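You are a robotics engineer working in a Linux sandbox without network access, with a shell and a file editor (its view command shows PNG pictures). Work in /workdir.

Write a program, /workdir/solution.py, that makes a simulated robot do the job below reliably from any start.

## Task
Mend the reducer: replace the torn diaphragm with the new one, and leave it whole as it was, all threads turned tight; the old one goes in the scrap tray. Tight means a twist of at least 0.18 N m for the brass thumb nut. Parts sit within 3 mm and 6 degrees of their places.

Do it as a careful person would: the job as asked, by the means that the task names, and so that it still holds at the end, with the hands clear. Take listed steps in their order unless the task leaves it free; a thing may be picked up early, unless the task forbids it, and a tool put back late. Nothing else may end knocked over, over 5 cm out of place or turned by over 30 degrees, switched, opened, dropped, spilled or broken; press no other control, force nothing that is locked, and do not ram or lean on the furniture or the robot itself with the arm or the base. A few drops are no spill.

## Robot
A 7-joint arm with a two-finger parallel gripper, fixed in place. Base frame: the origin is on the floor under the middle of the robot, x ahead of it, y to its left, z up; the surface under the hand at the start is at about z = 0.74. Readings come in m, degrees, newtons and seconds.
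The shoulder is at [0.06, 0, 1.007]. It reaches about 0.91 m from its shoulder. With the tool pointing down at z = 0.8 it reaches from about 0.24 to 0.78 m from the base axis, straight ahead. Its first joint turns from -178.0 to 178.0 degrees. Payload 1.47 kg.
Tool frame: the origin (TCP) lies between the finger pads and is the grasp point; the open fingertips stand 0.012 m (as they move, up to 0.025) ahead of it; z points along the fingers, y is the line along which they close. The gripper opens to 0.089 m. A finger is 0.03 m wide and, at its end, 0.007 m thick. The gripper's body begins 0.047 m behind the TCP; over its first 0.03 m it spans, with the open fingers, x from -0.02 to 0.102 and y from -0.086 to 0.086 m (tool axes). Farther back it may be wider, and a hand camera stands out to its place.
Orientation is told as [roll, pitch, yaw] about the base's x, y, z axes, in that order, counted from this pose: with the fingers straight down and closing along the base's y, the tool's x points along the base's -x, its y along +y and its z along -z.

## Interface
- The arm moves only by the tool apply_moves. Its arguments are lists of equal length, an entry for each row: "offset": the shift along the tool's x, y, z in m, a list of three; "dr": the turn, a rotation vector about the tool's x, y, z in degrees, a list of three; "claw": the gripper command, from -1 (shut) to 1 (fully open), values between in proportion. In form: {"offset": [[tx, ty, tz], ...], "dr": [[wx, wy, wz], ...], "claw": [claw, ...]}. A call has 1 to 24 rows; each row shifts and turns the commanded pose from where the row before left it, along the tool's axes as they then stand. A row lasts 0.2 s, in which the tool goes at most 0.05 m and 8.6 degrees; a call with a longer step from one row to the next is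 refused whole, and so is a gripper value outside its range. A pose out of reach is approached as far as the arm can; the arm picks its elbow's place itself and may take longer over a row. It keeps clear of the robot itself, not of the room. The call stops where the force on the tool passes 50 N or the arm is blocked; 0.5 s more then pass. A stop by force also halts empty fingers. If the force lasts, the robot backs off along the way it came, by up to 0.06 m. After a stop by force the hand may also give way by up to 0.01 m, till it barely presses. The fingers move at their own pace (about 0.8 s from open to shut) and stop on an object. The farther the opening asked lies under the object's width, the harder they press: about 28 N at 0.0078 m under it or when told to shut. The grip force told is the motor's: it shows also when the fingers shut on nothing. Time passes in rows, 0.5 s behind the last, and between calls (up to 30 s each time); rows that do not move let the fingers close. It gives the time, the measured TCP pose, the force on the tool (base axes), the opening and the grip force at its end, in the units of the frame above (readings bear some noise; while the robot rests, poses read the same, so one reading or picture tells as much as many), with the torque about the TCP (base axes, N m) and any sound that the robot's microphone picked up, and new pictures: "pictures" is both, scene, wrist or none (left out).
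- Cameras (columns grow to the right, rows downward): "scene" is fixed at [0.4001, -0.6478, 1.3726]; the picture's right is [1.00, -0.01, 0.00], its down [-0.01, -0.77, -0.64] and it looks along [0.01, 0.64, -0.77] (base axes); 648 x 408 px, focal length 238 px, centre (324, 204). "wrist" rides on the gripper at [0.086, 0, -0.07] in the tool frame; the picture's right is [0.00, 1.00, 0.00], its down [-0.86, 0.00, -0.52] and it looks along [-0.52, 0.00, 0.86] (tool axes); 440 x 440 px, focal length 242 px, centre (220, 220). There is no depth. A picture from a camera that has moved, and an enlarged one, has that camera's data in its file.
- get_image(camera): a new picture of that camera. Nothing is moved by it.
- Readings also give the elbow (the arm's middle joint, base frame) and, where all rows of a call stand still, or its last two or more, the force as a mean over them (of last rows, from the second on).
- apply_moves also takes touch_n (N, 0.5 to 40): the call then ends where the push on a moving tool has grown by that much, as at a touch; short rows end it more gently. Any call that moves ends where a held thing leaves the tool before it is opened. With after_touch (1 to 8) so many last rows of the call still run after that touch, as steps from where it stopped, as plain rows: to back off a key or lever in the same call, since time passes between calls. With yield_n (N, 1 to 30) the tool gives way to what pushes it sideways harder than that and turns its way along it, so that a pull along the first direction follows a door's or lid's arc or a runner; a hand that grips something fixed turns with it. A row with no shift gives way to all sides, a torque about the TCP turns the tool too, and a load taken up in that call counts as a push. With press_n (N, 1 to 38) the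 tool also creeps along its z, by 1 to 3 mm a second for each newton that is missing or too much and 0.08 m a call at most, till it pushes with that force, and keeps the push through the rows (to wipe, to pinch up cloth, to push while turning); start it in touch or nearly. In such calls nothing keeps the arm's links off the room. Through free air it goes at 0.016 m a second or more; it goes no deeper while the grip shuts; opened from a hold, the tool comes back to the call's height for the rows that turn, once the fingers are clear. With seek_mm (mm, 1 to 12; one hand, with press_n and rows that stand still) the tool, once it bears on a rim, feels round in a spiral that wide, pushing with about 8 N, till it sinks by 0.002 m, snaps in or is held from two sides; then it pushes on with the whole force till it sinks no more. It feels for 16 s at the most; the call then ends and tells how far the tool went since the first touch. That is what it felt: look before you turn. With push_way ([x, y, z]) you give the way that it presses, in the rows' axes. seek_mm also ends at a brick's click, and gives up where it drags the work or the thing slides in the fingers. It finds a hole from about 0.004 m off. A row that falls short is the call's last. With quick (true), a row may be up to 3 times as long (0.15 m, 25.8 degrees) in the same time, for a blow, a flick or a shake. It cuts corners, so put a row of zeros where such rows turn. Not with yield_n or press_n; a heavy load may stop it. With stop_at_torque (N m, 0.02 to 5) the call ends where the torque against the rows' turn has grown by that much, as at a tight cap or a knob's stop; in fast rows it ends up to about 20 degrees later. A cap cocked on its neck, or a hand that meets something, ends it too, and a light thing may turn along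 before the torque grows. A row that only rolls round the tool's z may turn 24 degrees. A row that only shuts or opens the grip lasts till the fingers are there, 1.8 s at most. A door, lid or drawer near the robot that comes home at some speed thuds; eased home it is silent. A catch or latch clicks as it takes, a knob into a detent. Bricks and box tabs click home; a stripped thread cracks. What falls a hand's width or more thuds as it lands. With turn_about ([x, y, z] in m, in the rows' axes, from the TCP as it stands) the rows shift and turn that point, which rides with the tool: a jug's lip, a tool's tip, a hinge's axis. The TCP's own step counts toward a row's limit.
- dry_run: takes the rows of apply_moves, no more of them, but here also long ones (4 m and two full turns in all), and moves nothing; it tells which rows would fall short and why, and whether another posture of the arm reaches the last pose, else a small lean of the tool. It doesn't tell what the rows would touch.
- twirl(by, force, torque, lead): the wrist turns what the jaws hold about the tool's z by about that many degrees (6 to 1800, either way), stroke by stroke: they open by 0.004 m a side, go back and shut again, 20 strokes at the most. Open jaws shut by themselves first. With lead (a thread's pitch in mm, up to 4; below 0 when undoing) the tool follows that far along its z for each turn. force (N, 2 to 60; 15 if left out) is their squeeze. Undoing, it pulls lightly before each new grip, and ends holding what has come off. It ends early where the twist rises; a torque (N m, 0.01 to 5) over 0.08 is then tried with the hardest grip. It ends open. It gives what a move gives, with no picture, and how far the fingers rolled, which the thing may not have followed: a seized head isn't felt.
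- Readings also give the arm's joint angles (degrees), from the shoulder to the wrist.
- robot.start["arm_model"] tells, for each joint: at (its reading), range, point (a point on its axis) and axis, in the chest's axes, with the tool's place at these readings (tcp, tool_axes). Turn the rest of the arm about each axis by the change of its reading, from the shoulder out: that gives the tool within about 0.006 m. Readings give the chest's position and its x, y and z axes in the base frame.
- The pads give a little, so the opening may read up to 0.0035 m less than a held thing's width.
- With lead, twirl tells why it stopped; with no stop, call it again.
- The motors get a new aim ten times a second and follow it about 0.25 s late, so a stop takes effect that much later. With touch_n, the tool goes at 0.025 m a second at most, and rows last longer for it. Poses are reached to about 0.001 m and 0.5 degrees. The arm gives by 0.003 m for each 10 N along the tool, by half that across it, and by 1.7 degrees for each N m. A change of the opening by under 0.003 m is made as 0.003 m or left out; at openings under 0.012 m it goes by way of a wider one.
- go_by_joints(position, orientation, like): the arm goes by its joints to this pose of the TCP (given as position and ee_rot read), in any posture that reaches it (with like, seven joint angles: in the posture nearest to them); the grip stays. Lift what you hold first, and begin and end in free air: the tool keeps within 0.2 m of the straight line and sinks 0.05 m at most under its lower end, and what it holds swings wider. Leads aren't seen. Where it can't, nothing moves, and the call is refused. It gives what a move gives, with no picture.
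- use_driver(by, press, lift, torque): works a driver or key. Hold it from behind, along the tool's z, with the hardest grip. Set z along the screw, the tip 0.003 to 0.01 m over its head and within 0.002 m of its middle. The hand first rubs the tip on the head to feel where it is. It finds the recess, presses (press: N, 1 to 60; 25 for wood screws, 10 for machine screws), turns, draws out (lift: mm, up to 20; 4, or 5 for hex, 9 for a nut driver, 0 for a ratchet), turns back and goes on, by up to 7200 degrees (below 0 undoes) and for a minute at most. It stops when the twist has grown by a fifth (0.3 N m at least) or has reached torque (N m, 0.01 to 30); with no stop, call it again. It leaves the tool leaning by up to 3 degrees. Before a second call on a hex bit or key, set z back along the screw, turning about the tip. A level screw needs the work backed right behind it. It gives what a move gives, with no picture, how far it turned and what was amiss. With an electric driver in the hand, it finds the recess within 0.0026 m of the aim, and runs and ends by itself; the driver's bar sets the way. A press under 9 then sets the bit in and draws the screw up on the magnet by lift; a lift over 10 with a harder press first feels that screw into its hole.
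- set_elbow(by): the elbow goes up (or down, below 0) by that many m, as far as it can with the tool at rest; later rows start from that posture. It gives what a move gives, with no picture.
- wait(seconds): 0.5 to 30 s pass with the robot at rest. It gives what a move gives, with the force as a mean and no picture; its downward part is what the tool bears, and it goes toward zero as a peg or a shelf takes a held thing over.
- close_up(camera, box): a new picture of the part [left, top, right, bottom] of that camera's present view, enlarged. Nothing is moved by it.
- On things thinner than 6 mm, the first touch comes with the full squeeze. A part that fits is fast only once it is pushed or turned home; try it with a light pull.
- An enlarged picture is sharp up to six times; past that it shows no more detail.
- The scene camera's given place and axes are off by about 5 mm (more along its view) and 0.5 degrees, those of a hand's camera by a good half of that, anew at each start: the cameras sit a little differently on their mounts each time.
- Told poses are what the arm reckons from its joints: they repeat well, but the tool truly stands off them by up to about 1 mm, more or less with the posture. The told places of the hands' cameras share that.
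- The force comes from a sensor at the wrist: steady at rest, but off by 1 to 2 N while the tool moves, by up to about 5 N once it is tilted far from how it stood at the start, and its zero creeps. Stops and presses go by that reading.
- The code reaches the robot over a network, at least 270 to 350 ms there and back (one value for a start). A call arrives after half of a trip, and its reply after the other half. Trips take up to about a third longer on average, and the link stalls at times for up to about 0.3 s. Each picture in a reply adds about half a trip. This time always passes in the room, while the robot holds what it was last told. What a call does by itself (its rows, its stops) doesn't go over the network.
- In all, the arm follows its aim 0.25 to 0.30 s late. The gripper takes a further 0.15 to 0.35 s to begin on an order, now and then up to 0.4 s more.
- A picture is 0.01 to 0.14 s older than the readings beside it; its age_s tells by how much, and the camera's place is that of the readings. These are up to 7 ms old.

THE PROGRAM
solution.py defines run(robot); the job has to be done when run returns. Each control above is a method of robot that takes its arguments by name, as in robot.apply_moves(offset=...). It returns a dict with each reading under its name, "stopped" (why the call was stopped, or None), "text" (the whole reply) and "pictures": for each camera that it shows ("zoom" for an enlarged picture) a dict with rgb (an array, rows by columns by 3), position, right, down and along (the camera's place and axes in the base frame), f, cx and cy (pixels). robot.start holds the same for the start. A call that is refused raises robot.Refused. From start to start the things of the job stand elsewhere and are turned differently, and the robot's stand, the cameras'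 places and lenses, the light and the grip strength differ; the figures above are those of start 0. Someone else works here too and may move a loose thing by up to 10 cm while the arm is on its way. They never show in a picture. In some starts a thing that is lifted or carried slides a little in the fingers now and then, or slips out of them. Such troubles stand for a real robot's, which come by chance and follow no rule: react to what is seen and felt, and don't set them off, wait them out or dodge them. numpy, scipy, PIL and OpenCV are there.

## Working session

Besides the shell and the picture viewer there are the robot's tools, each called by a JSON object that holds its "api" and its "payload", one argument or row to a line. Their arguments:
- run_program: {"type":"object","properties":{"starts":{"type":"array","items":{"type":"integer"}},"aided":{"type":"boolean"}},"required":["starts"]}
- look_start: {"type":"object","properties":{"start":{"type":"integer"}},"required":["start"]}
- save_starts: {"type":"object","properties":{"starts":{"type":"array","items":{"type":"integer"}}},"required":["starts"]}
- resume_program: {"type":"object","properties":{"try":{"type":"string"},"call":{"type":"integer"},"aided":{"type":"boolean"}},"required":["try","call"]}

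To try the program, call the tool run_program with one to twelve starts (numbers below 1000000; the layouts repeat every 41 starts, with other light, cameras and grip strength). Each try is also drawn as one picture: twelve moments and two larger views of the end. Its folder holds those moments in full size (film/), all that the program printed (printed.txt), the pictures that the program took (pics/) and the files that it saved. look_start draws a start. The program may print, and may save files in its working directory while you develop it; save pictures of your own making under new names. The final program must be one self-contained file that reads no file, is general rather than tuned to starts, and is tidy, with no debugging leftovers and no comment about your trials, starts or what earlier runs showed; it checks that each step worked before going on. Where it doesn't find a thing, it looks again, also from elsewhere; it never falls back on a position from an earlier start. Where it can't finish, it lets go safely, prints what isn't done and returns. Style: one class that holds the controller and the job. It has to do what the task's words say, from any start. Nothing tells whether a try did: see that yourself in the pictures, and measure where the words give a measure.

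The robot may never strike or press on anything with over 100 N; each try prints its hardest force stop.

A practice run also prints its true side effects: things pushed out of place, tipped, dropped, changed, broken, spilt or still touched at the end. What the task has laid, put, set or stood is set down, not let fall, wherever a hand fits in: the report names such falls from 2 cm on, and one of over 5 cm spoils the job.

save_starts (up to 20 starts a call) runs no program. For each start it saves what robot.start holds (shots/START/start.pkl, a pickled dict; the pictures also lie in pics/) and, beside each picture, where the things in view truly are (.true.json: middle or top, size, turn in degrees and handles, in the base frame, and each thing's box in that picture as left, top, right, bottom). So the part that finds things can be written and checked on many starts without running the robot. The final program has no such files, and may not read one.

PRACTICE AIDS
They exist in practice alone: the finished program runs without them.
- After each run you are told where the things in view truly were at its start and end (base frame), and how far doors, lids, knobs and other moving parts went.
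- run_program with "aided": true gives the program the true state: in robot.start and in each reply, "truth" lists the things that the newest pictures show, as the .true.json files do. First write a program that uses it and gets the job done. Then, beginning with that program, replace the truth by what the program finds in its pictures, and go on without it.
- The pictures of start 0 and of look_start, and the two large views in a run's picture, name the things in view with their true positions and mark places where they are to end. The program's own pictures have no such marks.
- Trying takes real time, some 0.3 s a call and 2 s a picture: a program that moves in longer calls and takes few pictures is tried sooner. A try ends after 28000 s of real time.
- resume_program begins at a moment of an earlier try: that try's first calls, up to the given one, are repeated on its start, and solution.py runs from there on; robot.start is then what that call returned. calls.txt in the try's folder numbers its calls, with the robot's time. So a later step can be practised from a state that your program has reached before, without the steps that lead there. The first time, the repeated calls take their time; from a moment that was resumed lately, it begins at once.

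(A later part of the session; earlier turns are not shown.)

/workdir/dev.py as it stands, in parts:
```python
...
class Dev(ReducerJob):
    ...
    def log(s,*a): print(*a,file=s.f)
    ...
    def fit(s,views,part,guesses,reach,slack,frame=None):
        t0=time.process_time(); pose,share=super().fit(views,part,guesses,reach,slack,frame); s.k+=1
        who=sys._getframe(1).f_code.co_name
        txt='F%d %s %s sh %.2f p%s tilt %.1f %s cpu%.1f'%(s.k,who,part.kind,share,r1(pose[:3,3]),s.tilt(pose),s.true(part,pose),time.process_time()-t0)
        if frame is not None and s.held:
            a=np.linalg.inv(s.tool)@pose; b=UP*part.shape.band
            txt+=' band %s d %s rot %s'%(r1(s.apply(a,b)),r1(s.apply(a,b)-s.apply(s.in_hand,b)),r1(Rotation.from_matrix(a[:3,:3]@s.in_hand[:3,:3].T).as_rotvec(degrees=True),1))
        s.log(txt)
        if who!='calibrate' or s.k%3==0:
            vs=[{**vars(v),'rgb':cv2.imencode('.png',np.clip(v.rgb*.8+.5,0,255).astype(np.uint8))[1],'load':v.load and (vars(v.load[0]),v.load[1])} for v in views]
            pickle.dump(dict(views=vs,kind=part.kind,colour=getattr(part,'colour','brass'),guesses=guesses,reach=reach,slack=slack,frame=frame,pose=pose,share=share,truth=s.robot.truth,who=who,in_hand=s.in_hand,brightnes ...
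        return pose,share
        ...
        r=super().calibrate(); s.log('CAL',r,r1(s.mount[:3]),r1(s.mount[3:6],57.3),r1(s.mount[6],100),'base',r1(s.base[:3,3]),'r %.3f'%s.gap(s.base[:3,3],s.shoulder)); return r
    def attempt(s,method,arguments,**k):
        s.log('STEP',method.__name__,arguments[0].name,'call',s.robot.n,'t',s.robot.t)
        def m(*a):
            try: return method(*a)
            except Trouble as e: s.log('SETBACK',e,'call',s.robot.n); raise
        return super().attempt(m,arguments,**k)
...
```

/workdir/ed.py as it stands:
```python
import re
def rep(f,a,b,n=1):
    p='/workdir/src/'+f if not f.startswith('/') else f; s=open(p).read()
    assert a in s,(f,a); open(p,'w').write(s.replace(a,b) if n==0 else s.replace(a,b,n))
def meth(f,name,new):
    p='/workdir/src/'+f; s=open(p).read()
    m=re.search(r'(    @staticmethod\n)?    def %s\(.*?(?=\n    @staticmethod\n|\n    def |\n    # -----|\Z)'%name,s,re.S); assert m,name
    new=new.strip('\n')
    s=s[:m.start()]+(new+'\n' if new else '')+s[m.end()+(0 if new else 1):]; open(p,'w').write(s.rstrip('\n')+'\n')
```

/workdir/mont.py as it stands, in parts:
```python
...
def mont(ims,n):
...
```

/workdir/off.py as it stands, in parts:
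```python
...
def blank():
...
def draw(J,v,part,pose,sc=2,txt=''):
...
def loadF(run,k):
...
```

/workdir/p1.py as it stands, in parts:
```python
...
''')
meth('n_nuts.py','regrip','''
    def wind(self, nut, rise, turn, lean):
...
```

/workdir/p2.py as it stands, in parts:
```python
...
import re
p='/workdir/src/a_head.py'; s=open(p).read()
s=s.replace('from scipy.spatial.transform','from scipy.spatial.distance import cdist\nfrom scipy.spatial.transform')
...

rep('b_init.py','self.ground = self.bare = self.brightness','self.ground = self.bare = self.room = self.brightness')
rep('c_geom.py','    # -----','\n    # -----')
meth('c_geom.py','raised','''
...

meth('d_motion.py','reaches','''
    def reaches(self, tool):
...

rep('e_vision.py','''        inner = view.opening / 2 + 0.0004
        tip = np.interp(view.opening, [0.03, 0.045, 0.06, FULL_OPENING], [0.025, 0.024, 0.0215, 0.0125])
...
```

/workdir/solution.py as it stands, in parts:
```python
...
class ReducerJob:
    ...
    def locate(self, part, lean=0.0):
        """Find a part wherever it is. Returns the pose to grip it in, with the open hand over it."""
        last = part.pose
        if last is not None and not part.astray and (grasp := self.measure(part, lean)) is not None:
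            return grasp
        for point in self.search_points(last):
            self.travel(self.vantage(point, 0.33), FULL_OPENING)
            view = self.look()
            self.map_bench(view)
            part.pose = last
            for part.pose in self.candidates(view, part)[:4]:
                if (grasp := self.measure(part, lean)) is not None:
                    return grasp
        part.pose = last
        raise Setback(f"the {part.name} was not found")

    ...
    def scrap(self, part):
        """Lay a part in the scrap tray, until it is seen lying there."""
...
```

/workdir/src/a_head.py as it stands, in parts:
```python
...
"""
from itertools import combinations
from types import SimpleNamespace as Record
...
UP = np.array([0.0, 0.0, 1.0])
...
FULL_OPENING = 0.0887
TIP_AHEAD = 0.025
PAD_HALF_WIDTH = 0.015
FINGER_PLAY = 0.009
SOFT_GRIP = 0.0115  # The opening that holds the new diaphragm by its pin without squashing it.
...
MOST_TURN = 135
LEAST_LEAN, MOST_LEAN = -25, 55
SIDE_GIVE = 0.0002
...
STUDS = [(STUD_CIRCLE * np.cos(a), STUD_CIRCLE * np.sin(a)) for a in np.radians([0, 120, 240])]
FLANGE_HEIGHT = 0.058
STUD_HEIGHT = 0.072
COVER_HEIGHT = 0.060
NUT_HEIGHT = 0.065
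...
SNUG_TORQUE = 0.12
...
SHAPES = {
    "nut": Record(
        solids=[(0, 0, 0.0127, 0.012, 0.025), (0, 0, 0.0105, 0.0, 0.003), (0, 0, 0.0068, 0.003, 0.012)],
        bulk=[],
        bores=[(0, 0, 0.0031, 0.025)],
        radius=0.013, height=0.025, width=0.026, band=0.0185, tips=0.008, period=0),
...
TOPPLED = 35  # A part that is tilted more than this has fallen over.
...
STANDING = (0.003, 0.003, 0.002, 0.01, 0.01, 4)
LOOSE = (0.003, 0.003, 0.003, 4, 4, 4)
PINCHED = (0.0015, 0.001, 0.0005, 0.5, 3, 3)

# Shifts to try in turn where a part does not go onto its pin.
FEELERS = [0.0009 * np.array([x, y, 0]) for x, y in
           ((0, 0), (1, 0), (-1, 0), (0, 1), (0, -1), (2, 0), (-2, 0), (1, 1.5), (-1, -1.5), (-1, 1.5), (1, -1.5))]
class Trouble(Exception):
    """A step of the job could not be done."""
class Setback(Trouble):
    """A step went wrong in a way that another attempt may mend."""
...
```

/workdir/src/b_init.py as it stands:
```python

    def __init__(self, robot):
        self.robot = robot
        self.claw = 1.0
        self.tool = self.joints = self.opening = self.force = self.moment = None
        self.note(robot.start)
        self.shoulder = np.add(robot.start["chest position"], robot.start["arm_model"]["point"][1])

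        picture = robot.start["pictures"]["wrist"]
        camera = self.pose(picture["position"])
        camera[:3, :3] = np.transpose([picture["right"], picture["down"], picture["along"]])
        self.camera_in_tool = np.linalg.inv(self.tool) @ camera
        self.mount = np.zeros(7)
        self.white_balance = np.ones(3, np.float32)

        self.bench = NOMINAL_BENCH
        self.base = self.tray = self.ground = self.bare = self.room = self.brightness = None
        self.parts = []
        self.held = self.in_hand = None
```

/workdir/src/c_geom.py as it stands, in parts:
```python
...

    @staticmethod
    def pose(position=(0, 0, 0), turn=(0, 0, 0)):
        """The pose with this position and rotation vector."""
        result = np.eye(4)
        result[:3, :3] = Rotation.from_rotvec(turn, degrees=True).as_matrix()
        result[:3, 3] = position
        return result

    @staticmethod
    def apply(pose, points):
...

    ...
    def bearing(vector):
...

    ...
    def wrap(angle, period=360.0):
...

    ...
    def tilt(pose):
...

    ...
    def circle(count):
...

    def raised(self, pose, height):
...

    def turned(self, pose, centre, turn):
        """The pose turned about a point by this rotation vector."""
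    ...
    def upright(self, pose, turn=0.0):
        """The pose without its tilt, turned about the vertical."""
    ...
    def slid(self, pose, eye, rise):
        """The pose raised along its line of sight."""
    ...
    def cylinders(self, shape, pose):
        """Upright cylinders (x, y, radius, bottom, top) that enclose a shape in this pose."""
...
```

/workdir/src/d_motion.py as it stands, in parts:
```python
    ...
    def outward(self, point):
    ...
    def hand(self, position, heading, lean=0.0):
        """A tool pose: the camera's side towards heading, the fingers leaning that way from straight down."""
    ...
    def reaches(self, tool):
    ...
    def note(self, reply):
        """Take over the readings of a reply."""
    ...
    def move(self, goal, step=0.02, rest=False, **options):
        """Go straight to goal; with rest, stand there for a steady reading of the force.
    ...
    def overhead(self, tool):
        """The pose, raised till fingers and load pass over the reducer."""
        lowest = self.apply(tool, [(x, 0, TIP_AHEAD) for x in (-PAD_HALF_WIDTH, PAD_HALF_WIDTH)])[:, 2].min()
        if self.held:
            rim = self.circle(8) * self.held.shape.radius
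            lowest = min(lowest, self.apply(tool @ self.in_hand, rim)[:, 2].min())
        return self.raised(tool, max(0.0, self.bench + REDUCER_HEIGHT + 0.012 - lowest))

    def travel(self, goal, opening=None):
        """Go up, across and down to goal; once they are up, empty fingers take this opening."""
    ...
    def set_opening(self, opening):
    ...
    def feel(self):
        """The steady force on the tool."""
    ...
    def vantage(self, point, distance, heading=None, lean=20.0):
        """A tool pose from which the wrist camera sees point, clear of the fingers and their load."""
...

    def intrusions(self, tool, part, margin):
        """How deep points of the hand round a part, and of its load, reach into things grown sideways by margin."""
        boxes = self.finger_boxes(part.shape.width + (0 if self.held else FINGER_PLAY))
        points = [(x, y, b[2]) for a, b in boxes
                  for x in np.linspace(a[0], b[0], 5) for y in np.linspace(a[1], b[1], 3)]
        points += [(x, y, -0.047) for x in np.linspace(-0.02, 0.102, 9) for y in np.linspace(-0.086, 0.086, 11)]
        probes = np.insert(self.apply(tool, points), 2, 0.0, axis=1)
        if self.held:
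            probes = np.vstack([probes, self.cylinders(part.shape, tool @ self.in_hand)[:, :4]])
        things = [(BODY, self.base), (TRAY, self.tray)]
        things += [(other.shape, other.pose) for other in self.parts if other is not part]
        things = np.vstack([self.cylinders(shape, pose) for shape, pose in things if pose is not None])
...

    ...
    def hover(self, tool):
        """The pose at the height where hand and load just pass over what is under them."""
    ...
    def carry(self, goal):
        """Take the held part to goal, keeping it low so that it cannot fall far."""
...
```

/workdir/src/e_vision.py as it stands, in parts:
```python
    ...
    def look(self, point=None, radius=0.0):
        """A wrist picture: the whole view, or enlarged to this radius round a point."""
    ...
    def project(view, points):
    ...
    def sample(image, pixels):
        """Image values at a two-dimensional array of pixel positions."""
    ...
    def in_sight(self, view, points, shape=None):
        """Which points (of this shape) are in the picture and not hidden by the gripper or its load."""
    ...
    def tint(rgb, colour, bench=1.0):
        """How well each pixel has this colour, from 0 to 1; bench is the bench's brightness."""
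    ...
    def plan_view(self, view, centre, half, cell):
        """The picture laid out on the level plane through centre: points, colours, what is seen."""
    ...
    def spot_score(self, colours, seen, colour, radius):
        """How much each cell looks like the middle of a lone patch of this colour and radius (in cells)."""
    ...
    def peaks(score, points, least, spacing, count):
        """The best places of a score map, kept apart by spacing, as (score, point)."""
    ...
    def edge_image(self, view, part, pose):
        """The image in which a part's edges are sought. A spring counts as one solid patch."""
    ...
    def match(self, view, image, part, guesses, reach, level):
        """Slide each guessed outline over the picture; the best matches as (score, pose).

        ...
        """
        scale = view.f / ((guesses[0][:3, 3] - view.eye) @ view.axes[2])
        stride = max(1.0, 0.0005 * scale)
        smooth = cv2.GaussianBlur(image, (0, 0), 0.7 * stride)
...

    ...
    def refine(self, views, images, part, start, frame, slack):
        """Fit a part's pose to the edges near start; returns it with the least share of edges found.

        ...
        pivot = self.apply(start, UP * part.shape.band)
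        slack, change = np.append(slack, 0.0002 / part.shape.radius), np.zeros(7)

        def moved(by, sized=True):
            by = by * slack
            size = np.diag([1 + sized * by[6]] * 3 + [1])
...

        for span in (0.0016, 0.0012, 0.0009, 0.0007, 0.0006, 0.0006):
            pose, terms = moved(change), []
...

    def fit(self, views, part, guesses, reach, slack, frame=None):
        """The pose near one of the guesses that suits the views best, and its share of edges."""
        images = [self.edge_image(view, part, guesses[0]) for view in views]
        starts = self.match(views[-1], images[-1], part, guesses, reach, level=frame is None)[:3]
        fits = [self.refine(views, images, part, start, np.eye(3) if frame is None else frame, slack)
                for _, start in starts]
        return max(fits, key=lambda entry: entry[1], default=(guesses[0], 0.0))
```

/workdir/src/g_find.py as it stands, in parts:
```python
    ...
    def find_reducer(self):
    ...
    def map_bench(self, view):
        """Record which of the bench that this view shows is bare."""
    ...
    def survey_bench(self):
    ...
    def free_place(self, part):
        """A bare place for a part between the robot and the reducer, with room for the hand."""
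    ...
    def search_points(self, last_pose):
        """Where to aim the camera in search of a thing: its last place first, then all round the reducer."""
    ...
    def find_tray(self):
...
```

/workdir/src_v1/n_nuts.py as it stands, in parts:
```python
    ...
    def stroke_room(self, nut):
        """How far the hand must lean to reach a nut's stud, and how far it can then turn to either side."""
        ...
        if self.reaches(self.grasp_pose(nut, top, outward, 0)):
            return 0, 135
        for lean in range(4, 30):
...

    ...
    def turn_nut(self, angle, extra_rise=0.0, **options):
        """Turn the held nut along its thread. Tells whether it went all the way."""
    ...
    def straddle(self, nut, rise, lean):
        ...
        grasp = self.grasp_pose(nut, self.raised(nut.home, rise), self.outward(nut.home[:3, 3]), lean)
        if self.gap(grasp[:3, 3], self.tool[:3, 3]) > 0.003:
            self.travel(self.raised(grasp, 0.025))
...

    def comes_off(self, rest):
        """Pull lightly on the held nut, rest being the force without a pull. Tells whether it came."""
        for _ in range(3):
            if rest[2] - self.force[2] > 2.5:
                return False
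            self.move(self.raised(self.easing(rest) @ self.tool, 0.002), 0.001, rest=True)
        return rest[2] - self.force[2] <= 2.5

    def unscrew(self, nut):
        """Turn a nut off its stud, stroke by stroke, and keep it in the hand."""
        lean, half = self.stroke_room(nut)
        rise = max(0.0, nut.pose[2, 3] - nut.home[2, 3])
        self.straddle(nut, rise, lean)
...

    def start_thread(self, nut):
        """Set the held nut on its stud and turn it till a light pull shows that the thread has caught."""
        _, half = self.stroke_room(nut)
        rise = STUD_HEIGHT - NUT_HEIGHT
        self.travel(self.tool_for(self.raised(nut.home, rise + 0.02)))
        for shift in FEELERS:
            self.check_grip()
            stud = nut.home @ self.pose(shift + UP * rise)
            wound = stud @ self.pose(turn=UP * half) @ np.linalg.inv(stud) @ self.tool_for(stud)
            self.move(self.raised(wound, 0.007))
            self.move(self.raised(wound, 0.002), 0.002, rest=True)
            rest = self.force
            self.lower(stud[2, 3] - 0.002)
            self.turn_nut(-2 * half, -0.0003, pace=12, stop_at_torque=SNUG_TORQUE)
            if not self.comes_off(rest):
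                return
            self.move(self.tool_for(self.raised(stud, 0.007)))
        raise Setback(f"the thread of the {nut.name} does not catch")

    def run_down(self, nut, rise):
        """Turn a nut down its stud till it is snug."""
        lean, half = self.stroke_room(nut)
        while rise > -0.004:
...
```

```bash
cd /workdir && cat > src/i_parts.py <<'EOF'

    # ---------------------------------------------------------------- finding parts

    def add_part(self, name, kind, colour, home, lead=0.0, under=None):
        """A part of the job. Its home is on the part under it, over pins that begin lead above that."""
        home = self.base @ self.pose(home)
        part = Record(name=name, kind=kind, shape=SHAPES[kind], colour=colour, home=home, lead=lead, under=under,
                      pose=home, place=None, astray=False, grip_opening=0.0, blocked=[])
        self.parts.append(part)
        return part

    def middle(self, part, pose=None):
        return self.apply(part.pose if pose is None else pose, UP * part.shape.height / 2)

    def has_colour(self, view, part, pose):
        _, _, radius, bottom, top = part.shape.solids[0]
        level = top if self.tilt(pose) < TOPPLED else (bottom + top) / 2
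        points = self.apply(pose, 0.9 * radius * self.circle(36) + UP * level)[None]
        colours = self.sample(view.rgb, self.project(view, points))[self.in_sight(view, points, part.shape)]
        return len(colours) > 0 and self.tint(colours, part.colour, self.brightness).mean() > 0.2

    def measure(self, part, lean):
        """Locate a part that stands near its last pose, from above and aslant. Returns the grasp, or None."""
        shape = part.shape
        self.travel(self.vantage(self.middle(part), 0.2), FULL_OPENING)
        views = [self.look(self.middle(part), shape.radius + 0.03)]
        turns = sorted(range(-60, 60, 5), key=abs) if shape.period else [0]
        guesses = [self.slid(self.upright(part.pose, turn), views[0].eye, rise) for turn in turns for rise in (0, 0.01)]
        pose, share = self.fit(views, part, guesses, 0.015, STANDING)
        if share < LEAST_SHARE or not self.has_colour(views[0], part, pose):
            return None
        part.pose = pose
        grasp = self.approach(part, lean)
        views.append(self.look(self.middle(part), shape.radius + 0.02))
        guesses = [self.slid(part.pose, views[0].eye, rise) for rise in np.arange(-0.012, 0.016, 0.0015)]
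        pose, share = self.settle(views, part, *self.fit(views, part, guesses, 0.001, LOOSE))
        if share < (LEAST_SHARE if shape.period else SURE_SHARE):
            return None
        part.pose = pose
        return self.grasp_pose(part, pose, self.heading(grasp), self.lean(grasp))

    def settle(self, views, part, pose, share):
        """A fitted pose and its share, made upright if its tilt is within the error of the fit."""
        if self.tilt(pose) < (1.5 if part.shape.period else 5):
            return self.fit(views, part, [self.upright(pose)], 0, STANDING)
        return pose, share

    def candidates(self, view, part):
        """Points of the bench, within reach, before which the view shows a patch like the part."""
        radius, cell = part.shape.solids[0][2], 0.002
        points, colours, seen = self.plan_view(view, self.base[:3, 3], 0.42, cell)
        score = self.spot_score(colours, seen, part.colour, 1.1 * radius / cell)
        score[np.linalg.norm(points[..., :2] - self.shoulder[:2], axis=-1) > 0.8] = 0
        for other in self.parts:
            if other is not part and other.pose is not None and other.colour == part.colour:
                middle = self.pose(self.middle(other))
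                behind = self.slid(middle, view.eye, self.bench - middle[2, 3])[:3, 3]
                score[np.linalg.norm(points - behind, axis=-1) < 0.018] = 0
        found = [point for _, point in self.peaks(score, points, 0.12, 1.5 * radius, 12)]
        return found if part.pose is None else sorted(found, key=lambda point: self.gap(point, part.pose[:3, 3]))

    def tumbles(self, view, part, point):
        """The poses on the line of sight to a point of the bench that match best, however the part lies."""
        shape = part.shape
        tilts = (9, 18, 27) if shape.period else (20, 45, 70, 90, 110, 180)
        counts = [int(np.ceil((32 if shape.period else 24) * np.sin(np.radians(tilt)))) for tilt in tilts]
        turns = [np.zeros(3)] + [tilt * axis for tilt, count in zip(tilts, counts) for axis in self.circle(count)]
        _, _, _, bottom, top = shape.solids[0]
        spots = [self.slid(self.pose(point), view.eye, rise)
                 for rise in np.arange(0.002, 0.115, 0.012 if shape.period else 0.02)]
        spots = [spot for spot in spots if spot[2, 3] < self.bench + 0.04 or self.gap(spot[:3, 3], self.base[:3, 3]) < 0.1]
        guesses = [spot @ self.pose(turn=turn) @ self.pose(-UP * (bottom + top) / 2) for spot in spots for turn in turns]
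        matches = self.match(view, self.edge_image(view, part, spots[0]), part, guesses, 0.4 * shape.radius + 0.006, True)
        return [pose for _, pose in matches[:24]]

    def examine(self, part, point):
        """Tell whether the part lies, in whatever way, in line with a point of the bench, and if so locate it."""
        shape = part.shape
        core = Record(**{**vars(shape), "solids": [solid for solid in shape.solids if solid[:2] == (0, 0)],
                         "bores": [bore for bore in shape.bores if bore[:2] == (0, 0)]})
        core = Record(**{**vars(part), "shape": core})
        view = self.look(point, 1.3 * shape.radius + 0.035)
        pose, share = self.fit([view], core, self.tumbles(view, core, point), 0.001, TUMBLED)
        if share < LEAST_SHARE or not self.has_colour(view, part, pose):
            return False

        middle = self.middle(part, pose)
        above = self.vantage(middle + UP * 0.02, 0.22)
        aside = above[:3, 1] * np.copysign(0.13, above[:3, 1] @ (middle - self.base[:3, 3]))
        views = []
        for tool in (above, self.pose(aside) @ above):
            self.travel(tool)
            views.append(self.look(middle, shape.radius + 0.04))
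        centre = self.pose(self.apply(pose, UP * np.mean(shape.solids[0][3:])))
        point = self.slid(centre, views[0].eye, self.bench - centre[2, 3])[:3, 3]
        guesses = [self.slid(pose, views[0].eye, rise)
                   for pose in self.tumbles(views[0], core, point) for rise in np.arange(-0.018, 0.019, 0.006)]
        pose, share = self.fit(views, core, guesses, 0.002, TUMBLED)
        if part.kind == "spring" and self.tilt(pose) > 90:
            pose = self.turned(pose, self.middle(part, pose), 180 * pose[:3, 0])
        yaw = self.bearing((self.base if part.pose is None else part.pose)[:3, 0]) - self.bearing(pose[:3, 0])
        guesses = [pose @ self.pose(turn=UP * (yaw + turn)) for turn in (range(-60, 60, 2) if shape.period else [0])]
        pose, share = self.settle(views, part, *self.fit(views, part, guesses, 0, LOOSE))
        if share < LEAST_SHARE or not self.has_colour(views[0], part, pose):
            return False
        part.pose, part.astray = pose, False
        return True

    def locate(self, part, lean=0.0):
        """Find a part wherever it is. Returns the pose to grip it in, with the open hand over it."""
        if part.pose is not None and not part.astray and (grasp := self.measure(part, lean)) is not None:
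            return grasp
        for aim in self.search_points(part.pose):
            lookout = self.vantage(aim, 0.33)
            self.travel(lookout, FULL_OPENING)
            view = self.look()
            self.map_bench(view)
            for point in self.candidates(view, part)[:6]:
                if self.gap(self.tool[:3, 3], lookout[:3, 3]) > 0.01:
                    self.travel(lookout)
                if self.examine(part, point):
                    return self.approach(part, lean)
        raise Setback(f"the {part.name} was not found")

    def sits_at(self, part, pose, within=0.0022):
        miss = part.pose[:3, 3] - pose[:3, 3]
        return np.hypot(*miss[:2]) < within and abs(miss[2]) < min(within, 0.004) and self.tilt(part.pose) < 3
EOF
cat > src/k_handle.py <<'EOF'

    # ---------------------------------------------------------------- handling parts

    def grasp_pose(self, part, pose, heading, lean):
        """The tool pose that has the pads on the band of a part in this pose."""
        shape, angle = part.shape, np.radians(lean)
        band = self.apply(pose, UP * shape.band)
        tool = self.hand(band, heading, lean)
        if self.tilt(pose) < TOPPLED:
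            tool = self.turned(tool, band, self.turn_between(UP, pose[:3, 2]))
            depth = shape.band - shape.tips
        else:
            depth = band[2] - self.cylinders(shape, pose)[0, 3] - 0.0015
        back = TIP_AHEAD + (PAD_HALF_WIDTH * abs(np.sin(angle)) - depth) / np.cos(angle)
        return tool @ self.pose(-UP * back)

    def choose_grasp(self, part, pose, lean):
        """The best grasp of a part in this pose, leaning so much or more.

        A part on its side is best gripped leaning away from its top, from where it can be stood up.
        """
        if self.tilt(pose) < TOPPLED or self.tilt(pose) > 160:
            headings, options = self.outward(pose[:3, 3]) + np.arange(-90, 91, 15), []
        else:
            headings, lean = self.bearing(pose[:3, 2]) + np.array([0, 180]), 0
            options = [(more / 5 - 6, headings[0], LEAST_LEAN + more) for more in (0, 4, 8)]
        for heading in headings:
            for more in range(0, 36, 2):
                if self.within_reach(self.grasp_pose(part, pose, heading, lean + more)):
                    options.append((more / 10, heading, lean + more))
                    break
        grasps = [self.grasp_pose(part, pose, heading, lean) for _, heading, lean in options]
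        costs = [cost + self.strain(grasp, part) + 8 * sum(abs(grasp[:3, 1] @ across) > 0.9 for across in part.blocked)
                 for (cost, _, _), grasp in zip(options, grasps)]
        if not np.isfinite(costs).any():
            raise Setback(f"the {part.name} is out of reach")
        return grasps[np.argmin(costs)]

    def approach(self, part, lean):
        """Bring the open hand over a part. Returns the grasp that it is lined up for."""
        grasp = self.choose_grasp(part, part.pose, lean)
        way = part.pose[:3, 2] if self.tilt(part.pose) < TOPPLED else 1.3 * UP
        self.travel(self.pose(way * (part.shape.height - part.shape.tips + 0.015)) @ grasp,
                    part.shape.width + FINGER_PLAY)
        return grasp

    def facing(self, target):
        """The held part's target, turned as suits the wrist best where the part's symmetry allows."""
        turn = self.outward(target[:3, 3]) - self.heading(self.tool_for(target))
        if period := self.held.shape.period:
            turn = period * round(turn / period)
        return self.turned(target, target[:3, 3], UP * turn)

    def tool_for(self, target, height=0.0):
        """The tool pose that brings the held part to this height over target."""
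        return self.raised(target, height) @ np.linalg.inv(self.in_hand)

    def height_over(self, target):
        return (self.tool @ self.in_hand)[2, 3] - target[2, 3]

    def grip(self, part):
        self.set_opening(part.grip_opening)
        if not -0.005 < self.opening - part.shape.width < 0.002:
            self.set_opening(max(self.opening, part.shape.width) + FINGER_PLAY)
            part.astray = True
            raise Setback(f"the fingers missed the {part.name}")
        in_hand = np.linalg.inv(self.tool) @ part.pose
        band, axis = self.apply(in_hand, UP * part.shape.band), in_hand[:3, 2]
        self.in_hand = self.pose((0, -band[1], 0)) @ self.turned(in_hand, band, self.turn_between(axis, axis * (1, 0, 1)))
        self.held, part.blocked = part, []

    def release(self, play=FINGER_PLAY):
        part, self.held = self.held, None
        part.pose = self.tool @ self.in_hand
        part.astray = self.tilt(part.pose) > 8
        self.set_opening(part.shape.width + play)

    def easing(self, rest):
        """The shift that gives way to a sideways push on the hand, rest being the force without it."""
        push = (self.force - rest) * (1, 1, 0)
        return self.pose(np.clip(push * SIDE_GIVE, -0.001, 0.001) * (np.linalg.norm(push) > 0.8))

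    def reach_down(self, part, grasp):
        """Lower the open fingers round a part, giving up if they meet anything short of its band."""
        if not self.move(grasp, 0.004, touch_n=4):
            short = self.tool[2, 3] - grasp[2, 3]
            self.move(self.raised(self.tool, 0.001))
            if short > max(0.002, part.shape.band - part.shape.tips - 0.002):
                part.blocked.append(grasp[:3, 1])
                raise Setback(f"something is in the way of the {part.name}")

    def pick(self, part, grasp):
        """Grip a part from where locate left the hand, and ease it off any pins that it sits on."""
        self.reach_down(part, grasp)
        rest = self.force
        self.grip(part)
        if self.gap(part.pose[:3, 3], self.base[:3, 3]) > 0.03:
            return
        self.feel()
        for stage in range(4):
            self.move(self.raised(self.easing(rest) @ self.tool, 0.004), 0.001, rest=True)
            if rest[2] - self.force[2] > 16:
                self.release()
                raise Setback(f"the {part.name} is stuck")
            if part.kind == "cover" and stage < 2:
                self.note(self.robot.wait(seconds=6))  # A diaphragm that clings to the cover sinks back.
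        if (clear := self.hover(self.tool))[2, 3] > self.tool[2, 3]:
            self.move(clear, 0.008)

    def check_grip(self):
        """See how the part sits in the fingers: it may have slid or swung, and rubber is squashed."""
        part, expected = self.held, self.tool @ self.in_hand
        band, across = self.apply(expected, UP * part.shape.band), self.tool[:3, 1]
        view = self.look(self.middle(part, expected), part.shape.radius + 0.02)
        swings = range(-12, 13, 3) if part.shape.period else range(-36, 37, 3)
        guesses = [self.turned(expected, band, across * swing) for swing in swings]
        squashes = self.opening / part.shape.width + np.arange(-1, 3) * 0.02 if part.kind == "diaphragm" else [1]
        best = LEAST_SHARE
        for squash in squashes:
            squeeze = self.tool @ np.diag([1, squash, 1, 1]) @ np.linalg.inv(self.tool)
            pose, share = self.fit([view], part, list(squeeze @ guesses), 0.008, PINCHED, self.tool[:3, :3])
            if share > best:
                found = np.linalg.inv(squeeze @ self.tool) @ pose
                turn = Rotation.align_vectors(found[:3, :3].T, np.eye(3))[0].as_rotvec(degrees=True)
                best, self.in_hand = share, self.pose(found[:3, 3], turn)

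    def lower(self, target):
        """Lower the held part till it bears, at about the target. Returns how far above that it stopped."""
        rest = self.force
        for _ in range(30):
            left, push = self.height_over(target), self.force - rest
            if push[2] > 1.5 + min(1.5 * np.hypot(*push[:2]), 5) or left < -0.003:
                break
            stage = 0.002 if push[2] > 0.8 else np.clip(left + 0.001, 0.0015, 0.003)
            self.move(self.raised(self.easing(rest) @ self.tool, -stage), 0.001, rest=True)
        return self.height_over(target)

    def set_down(self, target):
        """Lower the held part at target till it or a fingertip touches, and let go."""
        def grounded():
            tool = self.tool_for(target)
            return self.raised(tool, np.clip(self.intrusions(tool, self.held, 0).max(), -0.012, 0.012))

        self.carry(self.raised(grounded(), 0.014))
        self.check_grip()
        if self.move(self.raised(grounded(), 0.006), 0.004, touch_n=4):
            self.move(self.raised(self.tool, -0.009), 0.001, touch_n=3)
        if self.tool[2, 3] > grounded()[2, 3] + 0.007:
            raise Setback(f"something is in the way under the {self.held.name}")
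        self.release()

    def choose_place(self, part):
        """Look for a bare place for a part, or for the tray if it is scrap."""
        if part is self.scrap:
            self.find_tray()
            part.place = self.tray
            return
        for _ in range(3):
            aim = self.free_place(part)[:3, 3]
            self.travel(self.vantage(aim, 0.3, lean=10), None if self.held else FULL_OPENING)
            self.map_bench(self.look())
            part.place = self.free_place(part)
            if self.gap(part.place[:3, 3], aim) < 0.05:
                return

    def park(self):
        """Put the held part in its place: standing, turned as it was, or else nearer to standing than before."""
        part, axis = self.held, self.in_hand[:3, 2]
        lean = self.wrap(self.bearing((-axis[2], axis[0])) - 30) + 30
        if part is self.scrap:
            self.set_down(self.amid_tray())
        elif LEAST_LEAN < lean < 35:
            self.set_down(self.facing(part.place @ self.pose(turn=UP * self.bearing(part.pose[:3, 0]))))
        else:
            self.set_down(self.righted(lean))

    def amid_tray(self):
        """The pose of the held part that keeps it farthest from the tray's walls."""
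        turn = self.outward(self.tray[:3, 3]) - self.heading(self.tool)
        target = self.upright(self.tool @ self.in_hand, turn)
        x, y, radius, _, _ = self.cylinders(self.held.shape, np.linalg.inv(self.tray) @ target).T
        middle = [((line - radius).min() + (line + radius).max()) / 2 for line in (x, y)]
        target[:3, 3] -= self.tray[:3, :2] @ middle + UP * (target[2, 3] - self.tray[2, 3])
        return target

    def righted(self, lean):
        """The pose on its place for a held part that would stand with the hand at this lean.

        If the hand cannot lean nearly so far, the part goes on its side, turned for a better grasp.
        """
        part, point = self.held, self.held.place[:3, 3]
        stands = LEAST_LEAN - 20 < lean < MOST_LEAN + 20
        lean = np.clip(lean if stands else lean - np.copysign(90, lean), LEAST_LEAN, MOST_LEAN)
        options = []
        for turn in range(-90, 91, 30):
            target = self.hand(point, self.outward(point) + turn, lean) @ self.in_hand
            bottom = self.cylinders(part.shape, target)[:len(part.shape.solids), 3].min()
            target[:3, 3] += point - np.append(self.apply(target, UP * part.shape.band)[:2], bottom)
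            cost = self.strain(self.tool_for(target), part)
            if not stands:
                cost += self.strain(self.grasp_pose(part, target, self.bearing(target[:3, 2]), LEAST_LEAN), part)
            options.append((cost, target))
        return min(options, key=lambda option: option[0])[1]

    def insert(self):
        """Slide the held part down its pins to its home."""
        part, home = self.held, self.facing(self.held.home)
        self.carry(self.tool_for(home, part.lead + 0.012))
        self.check_grip()
        if not self.reaches(self.tool_for(home, part.lead + 0.012)):
            raise Setback(f"the {part.name} has swung in the fingers")
        self.move(self.tool_for(home, self.height_over(home) - 0.002))
        self.move(self.tool_for(home, part.lead + 0.006), 0.004, touch_n=5)
        for shift in FEELERS[:1 if part.grip_opening else None]:
            self.check_grip()
            self.move(self.tool_for(home @ self.pose(shift), part.lead + 0.002), 0.002, rest=True)
            left = self.lower(home)
            if left < 0.004 or part.grip_opening:
                self.release()
                return
            self.move(self.raised(self.tool, max(part.lead - left, 0) + 0.007), 0.002)
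        raise Setback(f"the {part.name} does not go into its place")
EOF
cat > src/t_job.py <<'EOF'

    # ---------------------------------------------------------------- the job

    def on_stud(self, part):
        return part.kind == "nut" and self.gap(part.pose[:3, 3], part.home[:3, 3]) < 0.002 and self.tilt(part.pose) < 5

    def least_lean(self, part):
        """The lean to grip a part with, so that the hand reaches where it is to go."""
        if part is self.scrap:
            return self.lean(self.choose_grasp(part, self.tray, 0))
        return self.stroke_room(part)[0] if part.kind == "nut" else 0

    def take(self, part, grasp):
        if self.on_stud(part):
            self.unscrew(part)
        else:
            self.pick(part, grasp)

    def remove(self, part):
        """Take a part off the reducer, until it is seen on its place on the bench or in the tray."""
        self.choose_place(part)
        for _ in range(6):
            grasp = self.locate(part, self.least_lean(part))
            if self.sits_at(part, part.place, 0.04):
                return
            self.take(part, grasp)
            self.park()
            if part is self.scrap:
                self.choose_place(part)
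        raise Trouble(f"the {part.name} does not stay where it is put")

    def refit(self, part):
        """Put a part on the reducer, until it is seen sitting in its home."""
        if part.under and not part.shape.period:
            part.home = self.pose(np.append(part.under.pose[:2, 3] - part.home[:2, 3], 0)) @ part.home
        for _ in range(8):
            grasp = self.locate(part, self.least_lean(part))
            if self.sits_at(part, part.home, 0.003 if part.kind == "spring" else 0.0022):
                return
            on_stack = part.under and self.gap(part.pose[:3, 3], self.base[:3, 3]) < 0.1
            if on_stack or self.tilt(part.pose) > 5 and not part.shape.period:
                self.remove(part)
                if on_stack:
                    self.refit(part.under)
                continue
            self.take(part, grasp)
            if part.kind == "nut":
                self.start_thread(part)
                self.run_down(part, 0.005)
            else:
                self.insert()
        raise Trouble(f"the {part.name} does not sit in its place")

    def remove_spring(self, spring):
        """The spring goes with its seat, unless it has fallen off."""
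        spring.pose = on_seat = self.raised(spring.under.pose, spring.home[2, 3] - spring.under.home[2, 3])
        self.locate(spring)
        if self.sits_at(spring, on_seat, 0.004):
            spring.pose = None
        else:
            self.remove(spring)

    def refit_spring(self, spring):
        if spring.pose is None:
            spring.pose = spring.home
        self.refit(spring)

    def steps(self):
        """The job as a list of (what is to be done, method, part)."""
        nuts = [self.add_part(f"{which} thumb nut", "nut", "brass", (x, y, NUT_HEIGHT))
                for which, (x, y) in zip(("far", "left", "right"), STUDS)]
        old = self.add_part("torn diaphragm", "diaphragm", "brown", UP * FLANGE_HEIGHT)
        new = self.add_part("new diaphragm", "diaphragm", "red", UP * FLANGE_HEIGHT, 0.014)
        seat = self.add_part("spring seat", "seat", "white", UP * (FLANGE_HEIGHT + 0.003), 0.019, new)
        spring = self.add_part("spring", "spring", "brass", UP * (FLANGE_HEIGHT + 0.012), 0.01, seat)
        cover = self.add_part("cover", "cover", "black", UP * COVER_HEIGHT, 0.04, spring)
        self.scrap, new.grip_opening = old, SOFT_GRIP
        new.pose = spring.pose = None
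        cover.place = self.free_place(cover)
        return [("find", self.locate, new),
                *[("take off", self.remove, part) for part in (*nuts, cover, seat)],
                ("take off", self.remove_spring, spring),
                ("scrap", self.remove, old),
                ("fit", self.refit, new),
                ("fit", self.refit, seat),
                ("fit", self.refit_spring, spring),
                ("fit", self.refit, cover),
                *[("screw on", self.refit, nut) for nut in nuts],
                *[("tighten", self.tighten, nut) for nut in nuts]]

    def attempt(self, method, part, tries=6):
        """Do a step. After a setback, put down what the hand holds and begin the step again."""
        for left in reversed(range(tries)):
            try:
                if self.held:
                    self.choose_place(self.held)
                    self.park()
                method(part)
                return
            except Setback as setback:
                if not left:
                    raise
                print(f"Trying again: {setback}.")

    def withdraw(self):
        """Leave the hand empty and clear of everything."""
        with suppress(Trouble):
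            if self.held:
                self.choose_place(self.held)
                self.park()
        with suppress(Trouble):
            if self.held:
                self.move(self.raised(self.tool, -self.height_over(self.base)), 0.004, touch_n=4)
                self.release()
        with suppress(Trouble):
            self.travel(self.vantage(self.base[:3, 3], 0.34))

    def run(self):
        steps = None
        try:
            self.find_reducer()
            self.survey_bench()
            steps = self.steps()
            while steps:
                self.attempt(*steps[0][1:])
                del steps[0]
            print("The diaphragm is replaced and the reducer is whole and tight.")
        except (Trouble, self.robot.Refused) as trouble:
            undone = [f"{verb} the {part.name}" for verb, _, part in steps or []]
            print(f"Stopped: {trouble}. Not done: {', '.join(undone) or 'the whole job'}.")
        if self.base is not None:
            self.withdraw()
EOF
cat > p3.py <<'EOF'
from ed import *
rep('a_head.py','from itertools','from contextlib import suppress\nfrom itertools')
rep('a_head.py','''PINCHED = (0.0015, 0.001, 0.0005, 0.5, 3, 3)
''','''TUMBLED = (0.005, 0.005, 0.008, 12, 12, 12)
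PINCHED = (0.0015, 0.001, 0.0005, 0.5, 3, 3)

# The share of a fitted outline that must lie on edges of the picture.
LEAST_SHARE = 0.42
SURE_SHARE = 0.55
''')
rep('b_init.py','self.held = self.in_hand = None','self.scrap = self.held = self.in_hand = None')
rep('c_geom.py','''    @staticmethod
    def gap(''','''    @staticmethod
    def turn_between(a, b):
        """The rotation vector that turns one direction into another."""
        axis = np.cross(a, b)
        return axis / (np.linalg.norm(axis) + 1e-12) * np.degrees(np.arctan2(np.linalg.norm(axis), np.dot(a, b)))

    @staticmethod
    def gap(''')
meth('d_motion.py','strain','''
    def within_reach(self, tool):
        """Whether the arm can come down to this pose from above."""
        turn = abs(self.heading(tool) - self.outward(tool[:3, 3]))
        return turn <= MOST_TURN and self.reaches(tool) and self.reaches(self.raised(self.overhead(tool), 0.01))

    def strain(self, tool, part):
        """How ill a tool pose at a part suits, for things in the way and for the turn of the wrist."""
        if not self.within_reach(tool):
            return np.inf
        turn = abs(self.heading(tool) - self.outward(tool[:3, 3]))
        return np.maximum(self.intrusions(tool, part, 0.002, loaded=False) - 0.001, 0).sum() / 0.002 + turn / 90
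''')
rep('d_motion.py','def intrusions(self, tool, part, margin):','def intrusions(self, tool, part, margin, loaded=True):')
rep('d_motion.py','(0 if self.held else FINGER_PLAY)','(0 if loaded else FINGER_PLAY)')
rep('d_motion.py','''        if self.held:
            probes = np.vstack''','''        if loaded:
            probes = np.vstack''')
meth('e_vision.py','fit','''
    def fit(self, views, part, guesses, reach, slack, frame=None):
        """The pose near one of the guesses that suits the views best, and its share of edges."""
        if not guesses:
            return None, 0.0
        images = [self.edge_image(view, part, guesses[0]) for view in views]
        starts = self.match(views[-1], images[-1], part, guesses, reach, level=frame is None)
        fits = [self.refine(views, images, part, start, np.eye(3) if frame is None else frame, slack)
                for _, start in starts[:10 if slack is TUMBLED else 4]]
        return max(fits, key=lambda entry: entry[1], default=(guesses[0], 0.0))
''')
rep('e_vision.py','for span in (0.0016, 0.0012,','for span in (0.003, 0.0022) * (slack is TUMBLED) + (0.0016, 0.0012,')
rep('e_vision.py','''        slack, change = np.append(slack, 0.0002 / part.shape.radius), np.zeros(7)
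''','''        units, change = np.append(slack, 0.0002 / part.shape.radius), np.zeros(7)
''')
rep('e_vision.py','by = by * slack','by = by * units')
rep('n_nuts.py','return 0, 135','return 0, MOST_TURN')
meth('n_nuts.py','comes_off','''
    def comes_off(self, rest):
        """Pull lightly on the held nut, rest being the force without a pull. Tells whether it came."""
        clear = self.tool[2, 3] + 0.005
        for _ in range(8):
            if rest[2] - self.force[2] > 2.5:
                break
            if self.tool[2, 3] > clear:
                return True
            self.move(self.raised(self.easing(rest) @ self.tool, 0.002), 0.001, rest=True)
        return False
''')
meth('n_nuts.py','start_thread','''
    def start_thread(self, nut):
        """Set the held nut on its stud and turn it till a light pull shows that the thread has caught."""
        _, half = self.stroke_room(nut)
        stud = self.raised(nut.home, STUD_HEIGHT - NUT_HEIGHT)
        self.carry(self.tool_for(self.facing(stud), 0.014))
        for shift in FEELERS:
            self.check_grip()
            start = self.facing(self.pose(shift) @ stud)
            stroke = [self.tool_for(start @ self.pose(turn=UP * half * share)) for share in (1, 0.5, 0, -0.5, -1)]
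            if not all(self.reaches(tool) and self.lean(tool) > -8 for tool in stroke):
                raise Setback(f"the {nut.name} has swung in the fingers")
            self.move(self.raised(stroke[0], 0.007))
            self.move(self.raised(stroke[0], 0.002), 0.002, rest=True)
            rest = self.force
            self.lower(self.raised(stud, -0.002))
            self.turn_nut(-2 * half, -0.0003, pace=12, stop_at_torque=SNUG_TORQUE)
            if not self.comes_off(rest):
                return
            self.move(self.raised(stroke[2], 0.007))
        raise Setback(f"the thread of the {nut.name} does not catch")
''')
rep('n_nuts.py','''        if self.gap(grasp[:3, 3], self.tool[:3, 3]) > 0.003:''','''        if self.gap(grasp[:3, 3], self.tool[:3, 3]) > 0.003 or abs(self.heading(grasp) - self.heading(self.tool)) > 5:''')
rep('/workdir/dev.py',"def attempt(s,method,arguments,**k):\n        s.log('STEP',method.__name__,arguments[0].name","def attempt(s,method,arguments,**k):\n        s.log('STEP',method.__name__,arguments.name")
rep('/workdir/dev.py',"        who=sys._getframe(1)","        if pose is None: return pose,share\n        who=sys._getframe(1)")
rep('/workdir/dev.py',"Rotation.from_matrix(a[:3,:3]@s.in_hand[:3,:3].T)","Rotation.align_vectors((a[:3,:3]@s.in_hand[:3,:3].T).T,np.eye(3))[0]")
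EOF
python3 p3.py && ./mk.sh
cat > t5.py <<'EOF'
from off import *
import time,re
J=blank(); J.brightness=110; ims=[]
def ex(run,k,two=True):
    d=loadF(run,k); J.base=d.base; part=d.part; shape=part.shape
    core = Record(**{**vars(shape), "solids": [s for s in shape.solids if s[:2] == (0, 0)],"bores": [b for b in shape.bores if b[:2] == (0, 0)]}); core = Record(**{**vars(part), "shape": core})
    c=J.pose(J.apply(d.pose,UP*np.mean(shape.solids[0][3:]))); point=J.slid(c,d.views[0].eye,.74-c[2,3])[:3,3]
    t=time.time(); g=J.tumbles(d.views[0],core,point); t1=time.time()
    p,s=J.fit(d.views[:1],core,g,.001,TUMBLED); print(run,k,'single',round(s,2),p[:3,3],round(J.tilt(p),1),round(t1-t,1))
    if len(d.views)>1:
        g=[J.slid(q,d.views[0].eye,r) for q in g for r in np.arange(-.018,.019,.006)]
        p,s=J.fit(d.views,core,g,.002,TUMBLED); print('  joint',round(s,2),p[:3,3],round(J.tilt(p),1),round(time.time()-t1,1))
    p,s=J.fit(d.views,part,[p@J.pose(turn=UP*t) for t in (range(-60,60,2) if shape.period else [0])],0,LOOSE); print('  final',round(s,2),p[:3,3],round(J.tilt(p),1),J.has_colour(d.views[0],part,p))
    for v in d.views: ims.append(draw(J,v,part,p,1,'%.2f'%s))
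ex('017_start7',40); ex('016_start3',77); ex('016_start1',30)
for run,k in (('017_start7',25),('017_start14',32),('017_start17',32)):
    d=loadF(run,k); v=d.views[0]; J.tool=v.tool; J.held=d.part; J.in_hand=d.in_hand; J.look=lambda *a:v; J.opening=v.opening; J.check_grip(); p=J.tool@J.in_hand; print(J.tilt(p),J.apply(J.in_hand,UP*.0185),J.apply(d.in_hand,UP*.0185),J.middle(d.part,p),[t['centre'] for t in d.truth if t['tilt']>10]); ims.append(draw(J,v,d.part,p,1))
cv2.imwrite('pics/a.png',cv2.resize(mont(ims,4),None,fx=.8,fy=.8))
EOF
python3 t5.py
```

```text
1540 solution.py
017_start7 40 single 0.93 [ 0.5684 -0.0431  0.7525] 88.6 1.8
  joint 0.86 [ 0.5682 -0.0432  0.7519] 88.5 1.6
  final 0.85 [ 0.5682 -0.0432  0.7519] 88.5 True
016_start3 77 single 0.74 [ 0.71   -0.0067  0.8097] 9.9 24.2
  final 0.89 [ 0.7099 -0.0076  0.8082] 8.5 True
016_start1 30 single 0.87 [0.6769 0.1525 0.802 ] 7.8 6.2
  joint 0.85 [0.6801 0.1519 0.8055] 1.0 1.8
  final 0.85 [0.6801 0.1519 0.8055] 0.9 TrueTraceback (most recent call last):
  File "/workdir/t5.py", line 17, in <module>
    d=loadF(run,k); v=d.views[0]; J.tool=v.tool; J.held=d.part; J.in_hand=d.in_hand; J.look=lambda *a:v; J.opening=v.opening; J.check_grip(); p=J.tool@J.in_hand; print(J.tilt(p),J.apply(J.in_hand,UP*.0185),J.apply(d.in_hand,UP*.0185),J.middle(d.part,p),[t['centre'] for t in d.truth if t['tilt']>10]); ims.append(draw(J,v,d.part,p,1))
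                                                                                                                                                                                                                                                                                              ~^^^^^^^^
KeyError: 'tilt'
```

View /workdir/pics/a.png

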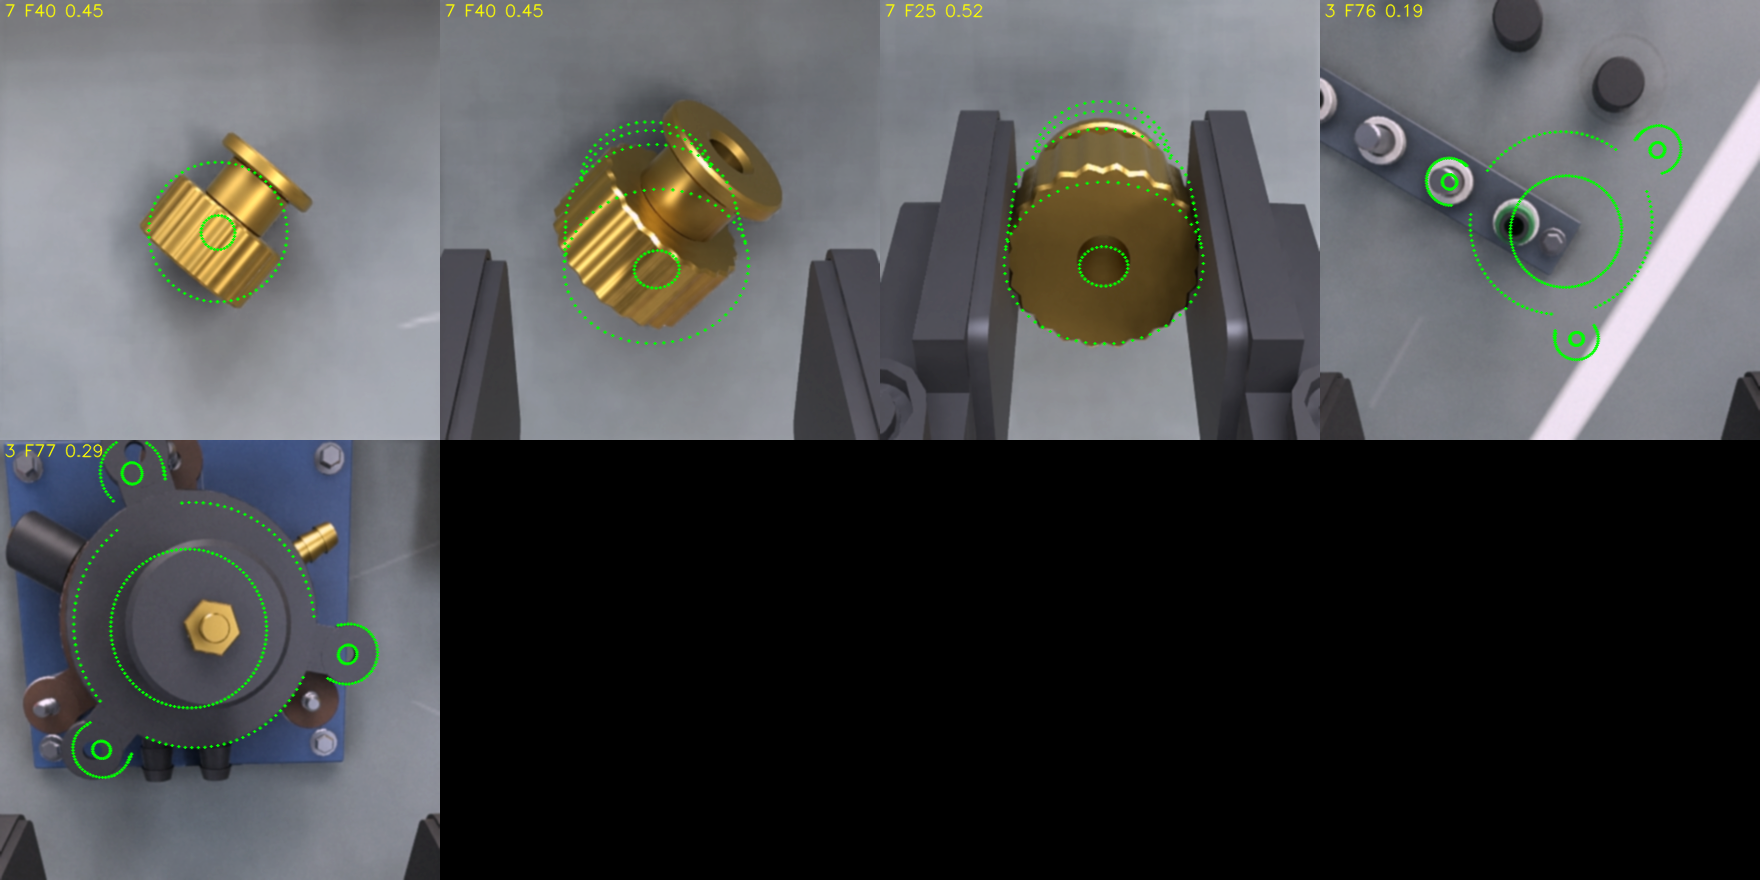

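```bash
cd /workdir && python3 - <<'EOF'
from ed import *
rep('e_vision.py','stride = max(1.0, 0.0005 * scale)','stride = max(1.0, 0.0005 * scale, reach * scale / 30)')
rep('/workdir/t5.py',"t['tilt']>10","t.get('tilt',0)>10")
EOF
python3 t5.py
```

```text
017_start7 40 single 0.93 [ 0.5684 -0.0431  0.7525] 88.6 2.0
  joint 0.86 [ 0.5682 -0.0432  0.7519] 88.5 1.6
  final 0.85 [ 0.5682 -0.0432  0.7519] 88.5 True
016_start3 77 single 0.75 [ 0.71   -0.0067  0.8097] 9.9 6.0
  final 0.89 [ 0.7099 -0.0076  0.8082] 8.5 True
016_start1 30 single 0.87 [0.6769 0.1525 0.802 ] 7.8 4.9
  joint 0.85 [0.6801 0.1519 0.8055] 1.0 1.9
  final 0.85 [0.6801 0.1519 0.8055] 0.9 True
17.923024658749785 [0.0005 0.0001 0.0148] [-0.0008  0.      0.0138] [0.5295 0.0446 0.7716] [[0.53, 0.045, 0.772]]
19.763299236613076 [-0.001  -0.0005  0.0146] [-0.0001  0.      0.0149] [ 0.5429 -0.166   0.775 ] [[0.543, -0.165, 0.774]]
19.80560584180723 [-0.0001  0.0003  0.0142] [0.0003 0.     0.0143] [ 0.5736 -0.2959  0.7721] [[0.574, -0.296, 0.774]]
```

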